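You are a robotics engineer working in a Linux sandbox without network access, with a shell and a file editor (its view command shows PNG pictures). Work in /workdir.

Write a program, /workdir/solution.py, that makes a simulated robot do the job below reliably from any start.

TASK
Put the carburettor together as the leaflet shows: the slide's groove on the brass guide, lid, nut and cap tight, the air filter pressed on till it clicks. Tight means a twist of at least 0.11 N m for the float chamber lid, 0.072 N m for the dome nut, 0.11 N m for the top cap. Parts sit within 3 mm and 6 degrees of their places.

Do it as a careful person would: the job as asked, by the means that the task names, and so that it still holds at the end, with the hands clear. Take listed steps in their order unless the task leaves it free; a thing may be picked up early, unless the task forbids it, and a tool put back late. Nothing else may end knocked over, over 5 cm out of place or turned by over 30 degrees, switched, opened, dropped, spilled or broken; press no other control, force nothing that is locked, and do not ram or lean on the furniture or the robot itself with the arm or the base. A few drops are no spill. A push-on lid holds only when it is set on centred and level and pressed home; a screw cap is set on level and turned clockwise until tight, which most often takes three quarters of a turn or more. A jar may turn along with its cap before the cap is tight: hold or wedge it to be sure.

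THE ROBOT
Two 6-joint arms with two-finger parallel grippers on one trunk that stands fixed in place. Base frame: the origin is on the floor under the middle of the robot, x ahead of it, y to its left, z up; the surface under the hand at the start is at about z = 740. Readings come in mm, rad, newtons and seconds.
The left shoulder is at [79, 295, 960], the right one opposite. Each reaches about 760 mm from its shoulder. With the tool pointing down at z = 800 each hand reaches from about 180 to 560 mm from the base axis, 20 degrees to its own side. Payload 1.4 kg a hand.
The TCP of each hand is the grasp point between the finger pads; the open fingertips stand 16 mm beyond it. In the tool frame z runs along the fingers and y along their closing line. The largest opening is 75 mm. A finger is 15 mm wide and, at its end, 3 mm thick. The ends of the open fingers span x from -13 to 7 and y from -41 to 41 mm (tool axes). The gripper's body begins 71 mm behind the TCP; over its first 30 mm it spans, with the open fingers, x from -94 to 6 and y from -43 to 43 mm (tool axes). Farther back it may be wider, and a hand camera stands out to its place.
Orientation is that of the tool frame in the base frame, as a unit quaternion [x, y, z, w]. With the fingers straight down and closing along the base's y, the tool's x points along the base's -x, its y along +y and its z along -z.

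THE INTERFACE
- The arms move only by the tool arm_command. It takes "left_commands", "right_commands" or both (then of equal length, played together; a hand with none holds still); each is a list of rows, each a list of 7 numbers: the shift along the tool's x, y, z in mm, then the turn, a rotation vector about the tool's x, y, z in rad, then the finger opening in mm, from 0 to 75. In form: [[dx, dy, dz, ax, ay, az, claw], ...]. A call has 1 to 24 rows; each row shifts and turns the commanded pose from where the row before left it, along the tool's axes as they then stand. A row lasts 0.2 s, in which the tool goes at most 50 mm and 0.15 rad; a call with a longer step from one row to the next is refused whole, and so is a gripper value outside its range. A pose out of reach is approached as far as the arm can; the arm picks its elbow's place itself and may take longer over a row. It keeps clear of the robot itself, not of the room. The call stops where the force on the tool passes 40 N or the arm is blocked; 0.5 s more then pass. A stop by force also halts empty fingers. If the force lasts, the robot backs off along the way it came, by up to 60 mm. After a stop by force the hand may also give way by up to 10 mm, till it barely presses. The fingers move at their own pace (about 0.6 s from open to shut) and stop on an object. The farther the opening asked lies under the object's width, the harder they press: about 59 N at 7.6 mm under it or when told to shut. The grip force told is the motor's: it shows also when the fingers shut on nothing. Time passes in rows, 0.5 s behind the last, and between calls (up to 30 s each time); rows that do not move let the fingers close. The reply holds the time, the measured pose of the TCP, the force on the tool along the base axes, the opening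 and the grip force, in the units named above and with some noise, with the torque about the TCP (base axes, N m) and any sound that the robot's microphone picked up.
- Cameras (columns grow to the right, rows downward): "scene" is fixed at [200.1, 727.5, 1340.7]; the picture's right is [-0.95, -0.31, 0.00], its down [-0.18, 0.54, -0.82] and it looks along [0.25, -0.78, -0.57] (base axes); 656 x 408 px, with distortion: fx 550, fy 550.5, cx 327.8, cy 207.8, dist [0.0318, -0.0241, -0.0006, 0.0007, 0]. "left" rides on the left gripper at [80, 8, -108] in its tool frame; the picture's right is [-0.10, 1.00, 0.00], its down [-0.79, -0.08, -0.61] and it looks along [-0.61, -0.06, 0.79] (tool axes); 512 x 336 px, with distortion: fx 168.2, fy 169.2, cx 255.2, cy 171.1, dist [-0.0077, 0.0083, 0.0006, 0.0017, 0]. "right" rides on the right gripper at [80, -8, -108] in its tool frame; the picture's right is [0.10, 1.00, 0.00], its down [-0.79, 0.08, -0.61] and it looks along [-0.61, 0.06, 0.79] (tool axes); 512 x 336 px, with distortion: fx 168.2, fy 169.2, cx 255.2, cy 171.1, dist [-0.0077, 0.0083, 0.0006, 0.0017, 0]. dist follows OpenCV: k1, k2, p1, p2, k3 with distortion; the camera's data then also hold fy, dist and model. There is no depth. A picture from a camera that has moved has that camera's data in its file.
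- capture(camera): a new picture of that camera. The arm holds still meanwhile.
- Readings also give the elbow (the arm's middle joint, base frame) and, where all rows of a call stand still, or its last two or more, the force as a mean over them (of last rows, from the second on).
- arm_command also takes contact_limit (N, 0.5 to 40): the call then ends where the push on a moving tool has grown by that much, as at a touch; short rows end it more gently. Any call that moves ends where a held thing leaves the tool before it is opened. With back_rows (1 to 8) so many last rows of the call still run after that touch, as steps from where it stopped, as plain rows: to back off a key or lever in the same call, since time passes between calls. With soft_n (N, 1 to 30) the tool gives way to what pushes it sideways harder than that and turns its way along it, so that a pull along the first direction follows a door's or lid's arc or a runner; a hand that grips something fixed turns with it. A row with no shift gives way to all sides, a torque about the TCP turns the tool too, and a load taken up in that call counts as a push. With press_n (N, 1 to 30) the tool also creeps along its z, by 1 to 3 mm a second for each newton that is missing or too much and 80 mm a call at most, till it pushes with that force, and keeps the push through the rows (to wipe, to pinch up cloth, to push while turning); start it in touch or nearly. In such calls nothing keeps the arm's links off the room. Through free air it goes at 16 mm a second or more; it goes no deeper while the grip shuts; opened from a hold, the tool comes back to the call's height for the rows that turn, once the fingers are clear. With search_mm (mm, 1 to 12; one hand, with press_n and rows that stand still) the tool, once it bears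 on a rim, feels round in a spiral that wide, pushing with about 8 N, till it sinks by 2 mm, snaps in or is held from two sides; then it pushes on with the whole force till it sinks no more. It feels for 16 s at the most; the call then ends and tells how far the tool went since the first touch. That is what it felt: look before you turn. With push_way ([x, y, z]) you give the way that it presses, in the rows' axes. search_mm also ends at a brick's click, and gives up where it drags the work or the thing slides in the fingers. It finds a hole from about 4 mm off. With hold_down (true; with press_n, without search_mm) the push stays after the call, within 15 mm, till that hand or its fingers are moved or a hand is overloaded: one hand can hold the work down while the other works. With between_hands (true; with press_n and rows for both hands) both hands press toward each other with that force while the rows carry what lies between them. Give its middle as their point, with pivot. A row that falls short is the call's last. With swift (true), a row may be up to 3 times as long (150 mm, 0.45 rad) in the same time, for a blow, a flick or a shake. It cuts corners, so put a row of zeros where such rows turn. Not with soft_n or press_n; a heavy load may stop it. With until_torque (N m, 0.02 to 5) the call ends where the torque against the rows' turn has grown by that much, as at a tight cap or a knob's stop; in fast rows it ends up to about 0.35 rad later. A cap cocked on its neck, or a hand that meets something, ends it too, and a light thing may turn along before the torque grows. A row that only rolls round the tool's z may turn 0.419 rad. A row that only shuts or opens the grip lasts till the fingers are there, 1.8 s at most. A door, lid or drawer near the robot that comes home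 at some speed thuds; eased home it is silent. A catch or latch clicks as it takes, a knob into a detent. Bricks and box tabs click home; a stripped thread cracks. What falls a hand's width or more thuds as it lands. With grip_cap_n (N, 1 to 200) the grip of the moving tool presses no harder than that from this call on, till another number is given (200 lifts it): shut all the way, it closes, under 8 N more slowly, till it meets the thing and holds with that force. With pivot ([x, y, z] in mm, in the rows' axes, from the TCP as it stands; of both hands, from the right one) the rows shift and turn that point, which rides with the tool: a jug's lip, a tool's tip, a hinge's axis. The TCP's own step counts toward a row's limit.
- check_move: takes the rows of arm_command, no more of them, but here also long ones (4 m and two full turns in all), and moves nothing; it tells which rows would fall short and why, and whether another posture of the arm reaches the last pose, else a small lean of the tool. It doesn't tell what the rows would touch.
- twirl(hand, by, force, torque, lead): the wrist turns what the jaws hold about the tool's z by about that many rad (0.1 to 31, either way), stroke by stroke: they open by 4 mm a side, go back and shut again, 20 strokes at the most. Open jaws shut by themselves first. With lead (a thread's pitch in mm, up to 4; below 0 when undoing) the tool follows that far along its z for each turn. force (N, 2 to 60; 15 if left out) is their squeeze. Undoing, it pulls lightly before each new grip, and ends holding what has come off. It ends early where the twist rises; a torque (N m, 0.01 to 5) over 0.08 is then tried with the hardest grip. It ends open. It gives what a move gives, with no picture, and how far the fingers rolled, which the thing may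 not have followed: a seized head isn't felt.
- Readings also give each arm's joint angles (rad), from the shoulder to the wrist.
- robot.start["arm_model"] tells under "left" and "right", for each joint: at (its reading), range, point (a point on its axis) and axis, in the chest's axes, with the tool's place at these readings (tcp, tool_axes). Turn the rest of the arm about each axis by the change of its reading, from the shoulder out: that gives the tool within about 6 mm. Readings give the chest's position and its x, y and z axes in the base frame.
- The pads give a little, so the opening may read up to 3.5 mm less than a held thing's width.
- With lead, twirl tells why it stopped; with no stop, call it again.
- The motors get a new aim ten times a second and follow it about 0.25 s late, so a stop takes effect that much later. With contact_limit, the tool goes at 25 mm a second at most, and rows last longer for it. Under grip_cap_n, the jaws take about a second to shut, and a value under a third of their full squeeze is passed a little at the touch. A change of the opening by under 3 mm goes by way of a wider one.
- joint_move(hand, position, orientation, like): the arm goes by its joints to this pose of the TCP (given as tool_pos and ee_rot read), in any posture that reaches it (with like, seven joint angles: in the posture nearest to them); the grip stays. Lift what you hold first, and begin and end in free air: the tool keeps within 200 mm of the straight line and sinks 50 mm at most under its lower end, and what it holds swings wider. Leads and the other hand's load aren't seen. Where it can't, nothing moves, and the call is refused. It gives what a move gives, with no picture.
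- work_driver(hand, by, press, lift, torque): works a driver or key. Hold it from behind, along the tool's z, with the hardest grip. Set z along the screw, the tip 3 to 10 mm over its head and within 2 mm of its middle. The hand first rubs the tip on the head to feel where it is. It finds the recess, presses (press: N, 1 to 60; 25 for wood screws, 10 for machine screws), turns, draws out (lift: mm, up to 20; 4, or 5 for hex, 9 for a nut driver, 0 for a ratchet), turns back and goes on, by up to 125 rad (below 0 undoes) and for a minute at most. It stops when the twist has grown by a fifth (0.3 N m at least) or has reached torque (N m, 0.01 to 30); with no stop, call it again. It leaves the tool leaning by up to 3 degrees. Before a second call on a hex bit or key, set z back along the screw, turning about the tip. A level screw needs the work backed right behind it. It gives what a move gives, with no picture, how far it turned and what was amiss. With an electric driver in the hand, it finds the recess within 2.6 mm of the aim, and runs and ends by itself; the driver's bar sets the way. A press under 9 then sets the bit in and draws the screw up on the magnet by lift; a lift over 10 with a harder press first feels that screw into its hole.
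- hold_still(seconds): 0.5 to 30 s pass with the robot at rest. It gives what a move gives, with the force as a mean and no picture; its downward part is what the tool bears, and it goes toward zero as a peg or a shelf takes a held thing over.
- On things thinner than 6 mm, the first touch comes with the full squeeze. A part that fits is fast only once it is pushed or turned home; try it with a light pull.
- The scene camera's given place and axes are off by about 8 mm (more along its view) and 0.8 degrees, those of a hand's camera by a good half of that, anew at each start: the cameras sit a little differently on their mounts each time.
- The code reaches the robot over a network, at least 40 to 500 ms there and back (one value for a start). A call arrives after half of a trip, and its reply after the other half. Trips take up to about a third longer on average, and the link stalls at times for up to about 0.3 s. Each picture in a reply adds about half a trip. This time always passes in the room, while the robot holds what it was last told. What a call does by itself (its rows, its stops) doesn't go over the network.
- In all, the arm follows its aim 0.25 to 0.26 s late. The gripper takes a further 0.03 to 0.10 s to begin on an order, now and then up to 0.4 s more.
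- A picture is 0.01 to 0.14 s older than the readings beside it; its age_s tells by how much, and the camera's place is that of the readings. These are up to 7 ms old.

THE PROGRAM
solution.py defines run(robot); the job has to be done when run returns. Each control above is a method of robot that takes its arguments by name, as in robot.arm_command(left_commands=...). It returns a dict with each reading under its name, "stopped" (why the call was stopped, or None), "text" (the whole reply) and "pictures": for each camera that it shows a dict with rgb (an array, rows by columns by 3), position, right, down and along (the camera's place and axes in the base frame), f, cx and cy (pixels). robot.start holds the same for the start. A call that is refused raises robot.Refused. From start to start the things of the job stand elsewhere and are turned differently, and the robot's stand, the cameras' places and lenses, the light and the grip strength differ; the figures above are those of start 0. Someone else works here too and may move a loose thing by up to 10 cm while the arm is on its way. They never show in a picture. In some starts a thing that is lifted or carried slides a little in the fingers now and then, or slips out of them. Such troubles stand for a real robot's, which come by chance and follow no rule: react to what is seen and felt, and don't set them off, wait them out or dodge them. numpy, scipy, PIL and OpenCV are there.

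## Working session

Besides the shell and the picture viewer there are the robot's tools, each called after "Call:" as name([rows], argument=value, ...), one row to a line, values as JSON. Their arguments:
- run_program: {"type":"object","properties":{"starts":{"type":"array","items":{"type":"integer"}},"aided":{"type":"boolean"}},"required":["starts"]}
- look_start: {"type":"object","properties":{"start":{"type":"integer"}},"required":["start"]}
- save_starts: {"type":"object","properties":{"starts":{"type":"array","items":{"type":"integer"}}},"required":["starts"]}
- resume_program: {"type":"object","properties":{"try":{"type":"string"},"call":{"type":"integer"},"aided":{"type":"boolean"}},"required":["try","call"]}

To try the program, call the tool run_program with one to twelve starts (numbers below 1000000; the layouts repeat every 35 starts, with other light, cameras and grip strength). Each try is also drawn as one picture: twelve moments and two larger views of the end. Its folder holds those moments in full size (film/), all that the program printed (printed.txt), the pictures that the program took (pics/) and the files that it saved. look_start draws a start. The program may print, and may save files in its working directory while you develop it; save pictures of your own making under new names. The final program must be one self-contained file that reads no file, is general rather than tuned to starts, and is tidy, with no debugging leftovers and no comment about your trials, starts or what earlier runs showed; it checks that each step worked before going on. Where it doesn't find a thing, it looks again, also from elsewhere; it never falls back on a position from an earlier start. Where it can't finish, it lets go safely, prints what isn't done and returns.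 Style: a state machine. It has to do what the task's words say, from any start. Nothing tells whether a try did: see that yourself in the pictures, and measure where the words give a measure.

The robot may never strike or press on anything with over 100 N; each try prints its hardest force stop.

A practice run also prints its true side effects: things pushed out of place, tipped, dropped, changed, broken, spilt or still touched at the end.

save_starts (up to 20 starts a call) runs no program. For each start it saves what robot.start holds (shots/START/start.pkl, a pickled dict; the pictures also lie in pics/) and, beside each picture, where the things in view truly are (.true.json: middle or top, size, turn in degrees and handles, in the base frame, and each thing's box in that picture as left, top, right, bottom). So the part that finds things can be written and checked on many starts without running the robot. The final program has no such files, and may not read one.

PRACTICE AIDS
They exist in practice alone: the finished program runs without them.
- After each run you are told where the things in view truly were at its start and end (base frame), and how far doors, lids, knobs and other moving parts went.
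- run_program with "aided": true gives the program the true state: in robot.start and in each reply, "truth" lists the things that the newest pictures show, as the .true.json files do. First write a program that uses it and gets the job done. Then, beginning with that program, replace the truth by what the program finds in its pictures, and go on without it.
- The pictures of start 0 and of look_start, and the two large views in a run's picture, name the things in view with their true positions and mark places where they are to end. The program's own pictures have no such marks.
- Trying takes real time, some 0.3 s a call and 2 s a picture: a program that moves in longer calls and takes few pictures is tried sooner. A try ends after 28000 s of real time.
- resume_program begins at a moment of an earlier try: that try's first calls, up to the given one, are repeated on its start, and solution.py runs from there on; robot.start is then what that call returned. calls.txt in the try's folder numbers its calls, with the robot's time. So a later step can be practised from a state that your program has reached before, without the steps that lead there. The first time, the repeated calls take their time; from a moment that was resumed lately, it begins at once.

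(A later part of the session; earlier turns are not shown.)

Call:
run_program(starts=[141,119,123,132,51,212,217,222,227,229,234,243], aided=true)

```text
start 141: the program ran to its end; ended at 1628 s after 780 calls; force stops 0; side effects: none; picture: runs/042_start141/film.png
truly, at the start (base frame, mm): carburettor body middle [500.0, -96.0, 778.0], turned -35.0 degrees; brass float middle [437.0, 164.0, 758.0], turned 85.0 degrees; fuel union middle [377.0, 95.0, 745.0], turned -77.0 degrees; throttle slide middle [274.0, -67.0, 757.0], turned -75.0 degrees; slide spring middle [352.0, -65.0, 755.0], turned 159.0 degrees; float chamber lid middle [268.0, 61.0, 757.0], turned 61.0 degrees; dome nut middle [406.0, 6.0, 748.0], turned 109.0 degrees; top cap middle [311.0, -204.0, 754.0], turned 118.0 degrees; air filter middle [241.0, 163.0, 754.0], turned -149.0 degrees; sprocket middle [475.0, 290.0, 761.0], turned -70.0 degrees; carburettor leaflet middle [683.0, 8.0, 873.0], turned -89.0 degrees; wheel hub middle [475.0, 455.0, 768.0], turned -90.0 degrees
truly, at the end (base frame, mm): carburettor body middle [386.0, 1.0, 778.0], turned 150.0 degrees; fuel union middle [417.0, -12.0, 807.0], turned 150.0 degrees; float chamber lid middle [410.0, -8.0, 802.0], turned -15.0 degrees; dome nut middle [410.0, -8.0, 820.0], turned 57.0 degrees; top cap middle [370.0, 15.0, 825.0], turned -78.0 degrees; air filter middle [390.0, 50.0, 774.0], turned -30.0 degrees; sprocket middle [475.0, 290.0, 761.0], turned -70.0 degrees; wheel hub middle [475.0, 455.0, 768.0], turned -90.0 degrees
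The carburettor is put together.
flo@35 lid@92 uni@252 nut@286 sli@516 spr@554 cap@588 fil@699 @776 calls 780 pics 161 real 2194 s cpu 110

start 119: the program ran to its end; ended at 1547 s after 725 calls; force stops 0; side effects: none; picture: runs/042_start119/film.png
truly, at the start (base frame, mm): carburettor body middle [489.0, 126.0, 778.0], turned -101.0 degrees; brass float middle [469.0, -120.0, 758.0], turned -79.0 degrees; fuel union middle [564.0, 46.0, 745.0], turned -113.0 degrees; throttle slide middle [560.0, -40.0, 757.0], turned 162.0 degrees; slide spring middle [422.0, 0.0, 755.0], turned 71.0 degrees; float chamber lid middle [478.0, 0.0, 757.0], turned -13.0 degrees; dome nut middle [517.0, -57.0, 748.0], turned -4.0 degrees; top cap middle [566.0, 140.0, 754.0], turned 137.0 degrees; air filter middle [603.0, -134.0, 754.0], turned -55.0 degrees; sprocket middle [575.0, 340.0, 761.0], turned -70.0 degrees
truly, at the end (base frame, mm): carburettor body middle [357.0, 28.0, 778.0], turned 131.0 degrees; fuel union middle [382.0, 5.0, 807.0], turned 126.0 degrees; throttle slide middle [560.0, -40.0, 757.0], turned 162.0 degrees; slide spring middle [422.0, 0.0, 755.0], turned 71.0 degrees; float chamber lid middle [377.0, 11.0, 802.0], turned 93.0 degrees; dome nut middle [341.0, -92.0, 747.0], turned 91.0 degrees; top cap middle [566.0, 140.0, 754.0], turned 137.0 degrees; air filter middle [603.0, -134.0, 754.0], turned -55.0 degrees; sprocket middle [575.0, 340.0, 761.0], turned -70.0 degrees; wheel hub middle [575.0, 505.0, 768.0], turned -90.0 degrees
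SCREW: the arm stopped: stopped in row 9 (left hand): the arm was blocked; the commanded pose is now the measured one
SCREW: the arm stopped: stopped in row 9 (left hand): the arm was blocked; the commanded pose is now the measured one
REGRIP: the fingers shut to 0 mm on the nut
REGRIP: the fingers shut to 0 mm on the nut
SET_DOWN: the left arm finds no free way
SET_DOWN: the left arm finds no free way
RECOVER: the arm stopped: row 3 (row 3: the arm would meet the robot's body; short by 4.0 mm and 0.0 rad)
RECOVER: the arm stopped: row 2 (row 2: the arm would meet the robot's body; short by 5.0 mm and 0.0 rad)
RECOVER: the arm stopped: row 2 (row 2: the arm would meet the robot's body; short by 6.0 mm and 0.0 rad)
Not done: the nut is not fitted; the slide is not fitted; the spring is not fitted; the cap is not fitted; the filter is not fitted
flo@34 lid@112 uni@458 nut@537 calls 725 pics 143 real 1722 s cpu 125

start 123: the program ran to its end; ended at 2235 s after 952 calls; force stops 0; side effects: none; picture: runs/042_start123/film.png
truly, at the start (base frame, mm): carburettor body middle [485.0, 0.0, 778.0], turned -96.0 degrees; brass float middle [291.0, -17.0, 758.0], turned 129.0 degrees; fuel union middle [229.0, -76.0, 745.0], turned 158.0 degrees; throttle slide middle [422.0, -195.0, 757.0], turned -20.0 degrees; slide spring middle [387.0, -185.0, 755.0], turned 39.0 degrees; float chamber lid middle [266.0, -178.0, 757.0], turned -61.0 degrees; dome nut middle [325.0, -257.0, 748.0], turned 12.0 degrees; top cap middle [402.0, -108.0, 754.0], turned -81.0 degrees; air filter middle [518.0, -192.0, 754.0], turned 23.0 degrees; sprocket middle [475.0, 240.0, 761.0], turned -70.0 degrees
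truly, at the end (base frame, mm): carburettor body middle [367.0, -53.0, 778.0], turned 31.0 degrees; fuel union middle [340.0, -72.0, 807.0], turned 31.0 degrees; float chamber lid middle [347.0, -69.0, 802.0], turned 179.0 degrees; dome nut middle [347.0, -69.0, 820.0], turned -80.0 degrees; top cap middle [386.0, -46.0, 825.0], turned -114.0 degrees; air filter middle [407.0, -80.0, 774.0], turned 31.0 degrees; sprocket middle [475.0, 240.0, 761.0], turned -70.0 degrees; wheel hub middle [475.0, 405.0, 768.0], turned -90.0 degrees
The carburettor is put together.
flo@34 lid@64 uni@327 nut@388 sli@644 spr@687 cap@732 fil@856 @948 calls 952 pics 185 real 2942 s cpu 116

start 132: the program ran to its end; ended at 2017 s after 941 calls; force stops 0; side effects: none; picture: runs/042_start132/film.png
truly, at the start (base frame, mm): carburettor body middle [345.0, -40.0, 778.0], turned -151.0 degrees; brass float middle [439.0, 78.0, 758.0], turned 49.0 degrees; fuel union middle [236.0, -62.0, 745.0], turned 167.0 degrees; throttle slide middle [334.0, 142.0, 757.0], turned -144.0 degrees; slide spring middle [513.0, -123.0, 755.0], turned -13.0 degrees; float chamber lid middle [247.0, 148.0, 757.0], turned 39.0 degrees; dome nut middle [433.0, -155.0, 748.0], turned -51.0 degrees; top cap middle [451.0, -3.0, 754.0], turned -168.0 degrees; air filter middle [195.0, -120.0, 754.0], turned 3.0 degrees; sprocket middle [475.0, 290.0, 761.0], turned -70.0 degrees; carburettor leaflet middle [681.0, 2.0, 873.0], turned -90.0 degrees
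truly, at the end (base frame, mm): carburettor body middle [378.0, -6.0, 778.0], turned 135.0 degrees; fuel union middle [404.0, -26.0, 807.0], turned 136.0 degrees; float chamber lid middle [399.0, -21.0, 802.0], turned 84.0 degrees; dome nut middle [399.0, -21.0, 820.0], turned 10.0 degrees; top cap middle [367.0, 11.0, 825.0], turned -123.0 degrees; air filter middle [395.0, 40.0, 774.0], turned -45.0 degrees; sprocket middle [475.0, 290.0, 761.0], turned -70.0 degrees; wheel hub middle [475.0, 455.0, 768.0], turned -90.0 degrees
The carburettor is put together.
flo@34 lid@64 uni@255 nut@348 sli@598 spr@640 cap@692 fil@830 @937 calls 941 pics 177 real 2656 s cpu 117

start 51: the program ran to its end; ended at 2185 s after 1055 calls; force stops 0; side effects: none; picture: runs/042_start51/film.png
truly, at the start (base frame, mm): carburettor body middle [413.0, -7.0, 778.0], turned 14.0 degrees; brass float middle [570.0, 21.0, 758.0], turned 91.0 degrees; fuel union middle [342.0, -159.0, 745.0], turned 46.0 degrees; throttle slide middle [649.0, 49.0, 757.0], turned 23.0 degrees; slide spring middle [619.0, -101.0, 755.0], turned 38.0 degrees; float chamber lid middle [515.0, 160.0, 757.0], turned -38.0 degrees; dome nut middle [468.0, -98.0, 748.0], turned 8.0 degrees; top cap middle [584.0, 78.0, 754.0], turned 80.0 degrees; air filter middle [360.0, 183.0, 754.0], turned -11.0 degrees; sprocket middle [625.0, 340.0, 761.0], turned -70.0 degrees
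truly, at the end (base frame, mm): carburettor body middle [414.0, -7.0, 778.0], turned 151.0 degrees; fuel union middle [445.0, -19.0, 807.0], turned 152.0 degrees; float chamber lid middle [439.0, -16.0, 802.0], turned 169.0 degrees; dome nut middle [439.0, -16.0, 820.0], turned 114.0 degrees; top cap middle [399.0, 6.0, 825.0], turned 83.0 degrees; air filter middle [418.0, 42.0, 774.0], turned 151.0 degrees; sprocket middle [625.0, 340.0, 761.0], turned -70.0 degrees
The carburettor is put together.
flo@35 lid@108 uni@315 nut@383 sli@648 spr@720 cap@800 fil@963 @1050 calls 1055 pics 212 real 2788 s cpu 128

start 212: the program ran to its end; ended at 1812 s after 982 calls; force stops 0; side effects: none; picture: runs/042_start212/film.png
truly, at the start (base frame, mm): carburettor body middle [424.0, 9.0, 778.0], turned -107.0 degrees; brass float middle [525.0, -129.0, 758.0], turned 70.0 degrees; fuel union middle [343.0, -94.0, 745.0], turned -90.0 degrees; throttle slide middle [482.0, 163.0, 757.0], turned -42.0 degrees; slide spring middle [244.0, -70.0, 755.0], turned -62.0 degrees; float chamber lid middle [415.0, -116.0, 757.0], turned -98.0 degrees; dome nut middle [274.0, 7.0, 748.0], turned -75.0 degrees; top cap middle [265.0, 94.0, 754.0], turned 6.0 degrees; air filter middle [329.0, 71.0, 754.0], turned 9.0 degrees; sprocket middle [475.0, 290.0, 761.0], turned -70.0 degrees; wheel hub middle [475.0, 455.0, 768.0], turned -90.0 degrees; carburettor leaflet middle [707.0, -7.0, 873.0], turned -89.0 degrees
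truly, at the end (base frame, mm): carburettor body middle [395.0, 25.0, 778.0], turned 148.0 degrees; fuel union middle [424.0, 11.0, 807.0], turned 147.0 degrees; float chamber lid middle [419.0, 15.0, 802.0], turned 109.0 degrees; dome nut middle [419.0, 15.0, 820.0], turned -33.0 degrees; top cap middle [380.0, 39.0, 825.0], turned 55.0 degrees; air filter middle [401.0, 73.0, 774.0], turned 148.0 degrees; sprocket middle [475.0, 290.0, 761.0], turned -70.0 degrees; wheel hub middle [475.0, 455.0, 768.0], turned -90.0 degrees
The carburettor is put together.
flo@34 lid@97 uni@429 nut@473 sli@717 spr@761 cap@792 fil@911 @978 calls 982 pics 187 real 2519 s cpu 123

start 217: the program ran to its end; ended at 1774 s after 959 calls; force stops 0; side effects: none; picture: runs/042_start217/film.png
truly, at the start (base frame, mm): carburettor body middle [458.0, 105.0, 778.0], turned 148.0 degrees; brass float middle [551.0, 261.0, 758.0], turned -127.0 degrees; fuel union middle [417.0, 15.0, 745.0], turned -10.0 degrees; throttle slide middle [541.0, 153.0, 757.0], turned -7.0 degrees; slide spring middle [562.0, 85.0, 755.0], turned -179.0 degrees; float chamber lid middle [365.0, 83.0, 757.0], turned -97.0 degrees; dome nut middle [594.0, 93.0, 748.0], turned 14.0 degrees; top cap middle [416.0, -36.0, 754.0], turned -123.0 degrees; air filter middle [612.0, 7.0, 754.0], turned -127.0 degrees; sprocket middle [575.0, 440.0, 761.0], turned -70.0 degrees
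truly, at the end (base frame, mm): carburettor body middle [391.0, -5.0, 778.0], turned 149.0 degrees; fuel union middle [421.0, -18.0, 807.0], turned 151.0 degrees; float chamber lid middle [415.0, -14.0, 802.0], turned -116.0 degrees; dome nut middle [415.0, -14.0, 820.0], turned -4.0 degrees; top cap middle [375.0, 9.0, 825.0], turned 134.0 degrees; air filter middle [396.0, 44.0, 774.0], turned -31.0 degrees; sprocket middle [575.0, 440.0, 761.0], turned -70.0 degrees
SCREW: the arm stopped: stopped in row 7 (left hand): the arm was blocked; the commanded pose is now the measured one
The carburettor is put together.
flo@35 lid@85 uni@313 nut@355 sli@666 spr@709 cap@755 fil@873 @955 calls 959 pics 179 real 2375 s cpu 112

start 222: the program ran to its end; ended at 1346 s after 732 calls; force stops 0; side effects: none; picture: runs/042_start222/film.png
truly, at the start (base frame, mm): carburettor body middle [452.0, 124.0, 778.0], turned -78.0 degrees; brass float middle [529.0, 190.0, 758.0], turned 30.0 degrees; fuel union middle [342.0, 256.0, 745.0], turned -174.0 degrees; throttle slide middle [250.0, -60.0, 757.0], turned 36.0 degrees; slide spring middle [276.0, 48.0, 755.0], turned -4.0 degrees; float chamber lid middle [467.0, 24.0, 757.0], turned 148.0 degrees; dome nut middle [264.0, 3.0, 748.0], turned -128.0 degrees; top cap middle [425.0, -61.0, 754.0], turned -3.0 degrees; air filter middle [317.0, 155.0, 754.0], turned -102.0 degrees; sprocket middle [525.0, 390.0, 761.0], turned -70.0 degrees; wheel hub middle [525.0, 555.0, 768.0], turned -90.0 degrees
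truly, at the end (base frame, mm): carburettor body middle [440.0, 120.0, 778.0], turned -111.0 degrees; fuel union middle [452.0, 150.0, 807.0], turned -143.0 degrees; throttle slide middle [250.0, -60.0, 757.0], turned 36.0 degrees; slide spring middle [276.0, 48.0, 755.0], turned -4.0 degrees; float chamber lid middle [446.0, 146.0, 802.0], turned -167.0 degrees; dome nut middle [295.0, 185.0, 747.0], turned -79.0 degrees; top cap middle [425.0, -61.0, 754.0], turned -3.0 degrees; air filter middle [317.0, 155.0, 754.0], turned -102.0 degrees; sprocket middle [525.0, 390.0, 761.0], turned -70.0 degrees; wheel hub middle [525.0, 555.0, 768.0], turned -90.0 degrees
CARRY: the arm stopped: stopped in row 11 (left hand): the held thing left the tool; the commanded pose is now the measured one
the lid has slipped out
REGRIP: the fingers shut to 0 mm on the nut
REGRIP: the fingers shut to 0 mm on the nut
REGRIP: the fingers shut to 0 mm on the nut
REGRIP: the fingers shut to 0 mm on the nut
REGRIP: the fingers shut to 0 mm on the nut
Not done: the nut is not fitted; the slide is not fitted; the spring is not fitted; the cap is not fitted; the filter is not fitted
flo@36 lid@75 uni@471 nut@505 calls 732 pics 142 real 1580 s cpu 119

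start 227: the program ran to its end; ended at 1861 s after 1070 calls; force stops 0; side effects: none; picture: runs/042_start227/film.png
truly, at the start (base frame, mm): carburettor body middle [423.0, -132.0, 778.0], turned 83.0 degrees; brass float middle [372.0, 162.0, 758.0], turned 14.0 degrees; fuel union middle [488.0, -43.0, 745.0], turned -28.0 degrees; throttle slide middle [346.0, -137.0, 757.0], turned 36.0 degrees; slide spring middle [584.0, -58.0, 755.0], turned 92.0 degrees; float chamber lid middle [548.0, 124.0, 757.0], turned 44.0 degrees; dome nut middle [368.0, 16.0, 748.0], turned -137.0 degrees; top cap middle [536.0, -204.0, 754.0], turned 28.0 degrees; air filter middle [468.0, 61.0, 754.0], turned 26.0 degrees; sprocket middle [575.0, 290.0, 761.0], turned -70.0 degrees
truly, at the end (base frame, mm): carburettor body middle [369.0, -45.0, 778.0], turned 31.0 degrees; fuel union middle [343.0, -65.0, 807.0], turned 30.0 degrees; float chamber lid middle [349.0, -62.0, 802.0], turned 15.0 degrees; dome nut middle [349.0, -62.0, 820.0], turned -79.0 degrees; top cap middle [388.0, -38.0, 825.0], turned -52.0 degrees; air filter middle [409.0, -73.0, 774.0], turned 31.0 degrees; sprocket middle [575.0, 290.0, 761.0], turned -70.0 degrees; wheel hub middle [575.0, 455.0, 768.0], turned -90.0 degrees
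The carburettor is put together.
flo@34 lid@99 uni@431 nut@471 sli@730 spr@778 cap@837 fil@975 @1066 calls 1070 pics 214 real 2531 s cpu 124

start 229: the program ran to its end; ended at 905 s after 280 calls; force stops 0; side effects: none; picture: runs/042_start229/film.png
truly, at the start (base frame, mm): carburettor body middle [434.0, -96.0, 778.0], turned 165.0 degrees; brass float middle [188.0, -20.0, 758.0], turned -63.0 degrees; fuel union middle [292.0, -35.0, 745.0], turned -164.0 degrees; throttle slide middle [428.0, 62.0, 757.0], turned -162.0 degrees; slide spring middle [250.0, -133.0, 755.0], turned -13.0 degrees; float chamber lid middle [443.0, -209.0, 757.0], turned 38.0 degrees; dome nut middle [191.0, -127.0, 748.0], turned -135.0 degrees; top cap middle [314.0, 29.0, 754.0], turned -121.0 degrees; air filter middle [330.0, -117.0, 754.0], turned -84.0 degrees; sprocket middle [475.0, 290.0, 761.0], turned -70.0 degrees; carburettor leaflet middle [645.0, -43.0, 873.0], turned -90.0 degrees
truly, at the end (base frame, mm): carburettor body middle [434.0, -96.0, 778.0], turned 165.0 degrees; brass float middle [188.0, -20.0, 758.0], turned -63.0 degrees; fuel union middle [292.0, -35.0, 745.0], turned -164.0 degrees; throttle slide middle [428.0, 62.0, 757.0], turned -162.0 degrees; slide spring middle [250.0, -133.0, 755.0], turned -13.0 degrees; float chamber lid middle [443.0, -209.0, 757.0], turned 38.0 degrees; dome nut middle [191.0, -127.0, 748.0], turned -135.0 degrees; top cap middle [314.0, 29.0, 754.0], turned -121.0 degrees; air filter middle [330.0, -117.0, 754.0], turned -84.0 degrees; sprocket middle [475.0, 290.0, 761.0], turned -70.0 degrees; wheel hub middle [475.0, 455.0, 768.0], turned -90.0 degrees
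FETCH: the float is not where it was
FETCH: the float is not where it was
FETCH: the float is not where it was
FETCH: the float is not where it was
FETCH: the float is not where it was
FETCH: the float is not where it was
Not done: the float is not fitted; the lid is not fitted; the union is not fitted; the nut is not fitted; the slide is not fitted; the spring is not fitted; the cap is not fitted; the filter is not fitted
flo@34 calls 280 pics 84 real 960 s cpu 133

start 234: the program ran to its end; ended at 1936 s after 874 calls; force stops 0; side effects: none; picture: runs/042_start234/film.png
truly, at the start (base frame, mm): carburettor body middle [284.0, -118.0, 778.0], turned -53.0 degrees; brass float middle [540.0, -159.0, 758.0], turned 13.0 degrees; fuel union middle [351.0, 100.0, 745.0], turned -173.0 degrees; throttle slide middle [497.0, -114.0, 757.0], turned -17.0 degrees; slide spring middle [357.0, -262.0, 755.0], turned -121.0 degrees; float chamber lid middle [297.0, 21.0, 757.0], turned 174.0 degrees; dome nut middle [242.0, -268.0, 748.0], turned -131.0 degrees; top cap middle [449.0, -68.0, 754.0], turned 97.0 degrees; air filter middle [414.0, -195.0, 754.0], turned -141.0 degrees; sprocket middle [475.0, 240.0, 761.0], turned -70.0 degrees; carburettor leaflet middle [693.0, -53.0, 873.0], turned -89.0 degrees
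truly, at the end (base frame, mm): carburettor body middle [357.0, -22.0, 778.0], turned 30.0 degrees; fuel union middle [330.0, -42.0, 807.0], turned 31.0 degrees; float chamber lid middle [336.0, -39.0, 802.0], turned 5.0 degrees; dome nut middle [336.0, -39.0, 820.0], turned 29.0 degrees; top cap middle [376.0, -15.0, 825.0], turned 130.0 degrees; air filter middle [397.0, -50.0, 774.0], turned -149.0 degrees; sprocket middle [475.0, 240.0, 761.0], turned -70.0 degrees; wheel hub middle [475.0, 405.0, 768.0], turned -90.0 degrees
the nut has slid in the fingers
the nut has slid in the fingers
the nut has slid in the fingers
The carburettor is put together.
flo@35 lid@76 uni@253 nut@311 sli@600 spr@640 cap@695 fil@802 @870 calls 874 pics 177 real 2463 s cpu 113

start 243: the program ran to its end; ended at 2264 s after 1197 calls; force stops 0; side effects: none; picture: runs/042_start243/film.png
truly, at the start (base frame, mm): carburettor body middle [422.0, -5.0, 778.0], turned 117.0 degrees; brass float middle [276.0, -193.0, 758.0], turned -92.0 degrees; fuel union middle [361.0, 150.0, 745.0], turned -112.0 degrees; throttle slide middle [472.0, 129.0, 757.0], turned 31.0 degrees; slide spring middle [448.0, -84.0, 755.0], turned -4.0 degrees; float chamber lid middle [420.0, 89.0, 757.0], turned -98.0 degrees; dome nut middle [344.0, -66.0, 748.0], turned 27.0 degrees; top cap middle [465.0, -145.0, 754.0], turned 29.0 degrees; air filter middle [393.0, -131.0, 754.0], turned -102.0 degrees; wheel hub middle [525.0, 455.0, 768.0], turned -90.0 degrees; sprocket middle [525.0, 290.0, 761.0], turned -70.0 degrees
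truly, at the end (base frame, mm): carburettor body middle [414.0, 34.0, 778.0], turned 13.0 degrees; fuel union middle [383.0, 23.0, 807.0], turned 13.0 degrees; float chamber lid middle [390.0, 24.0, 802.0], turned -13.0 degrees; dome nut middle [390.0, 24.0, 820.0], turned 38.0 degrees; top cap middle [434.0, 35.0, 825.0], turned -58.0 degrees; air filter middle [444.0, -4.0, 774.0], turned -167.0 degrees; sprocket middle [525.0, 290.0, 761.0], turned -70.0 degrees; wheel hub middle [525.0, 455.0, 768.0], turned -90.0 degrees
SET_DOWN: the arm stopped: stopped in row 16 (left hand): the held thing left the tool; the commanded pose is now the measured one
the body has slipped out
The carburettor is put together.
flo@35 lid@73 uni@383 nut@429 sli@916 spr@963 cap@1008 fil@1151 @1192 calls 1197 pics 217 real 2982 s cpu 145
```

```bash
cd /workdir; ls runs | tail -30; wc -l dev/src/*.py
```

```text
040_start56
040_start58
040_start60
040_start62
040_start63
040_start68
041_start101
041_start105
041_start110
041_start114
041_start119
041_start123
041_start128
041_start132
041_start137
041_start141
041_start146
041_start150
042_start119
042_start123
042_start132
042_start141
042_start212
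042_start217
042_start222
042_start227
042_start229
042_start234
042_start243
042_start51
   124 dev/src/00_head.py
   445 dev/src/10_arm.py
   258 dev/src/20_view.py
   215 dev/src/30_shape.py
   239 dev/src/40_parts.py
   373 dev/src/50_bench.py
   322 dev/src/60_plan.py
   676 dev/src/70_job.py
  2652 total
```

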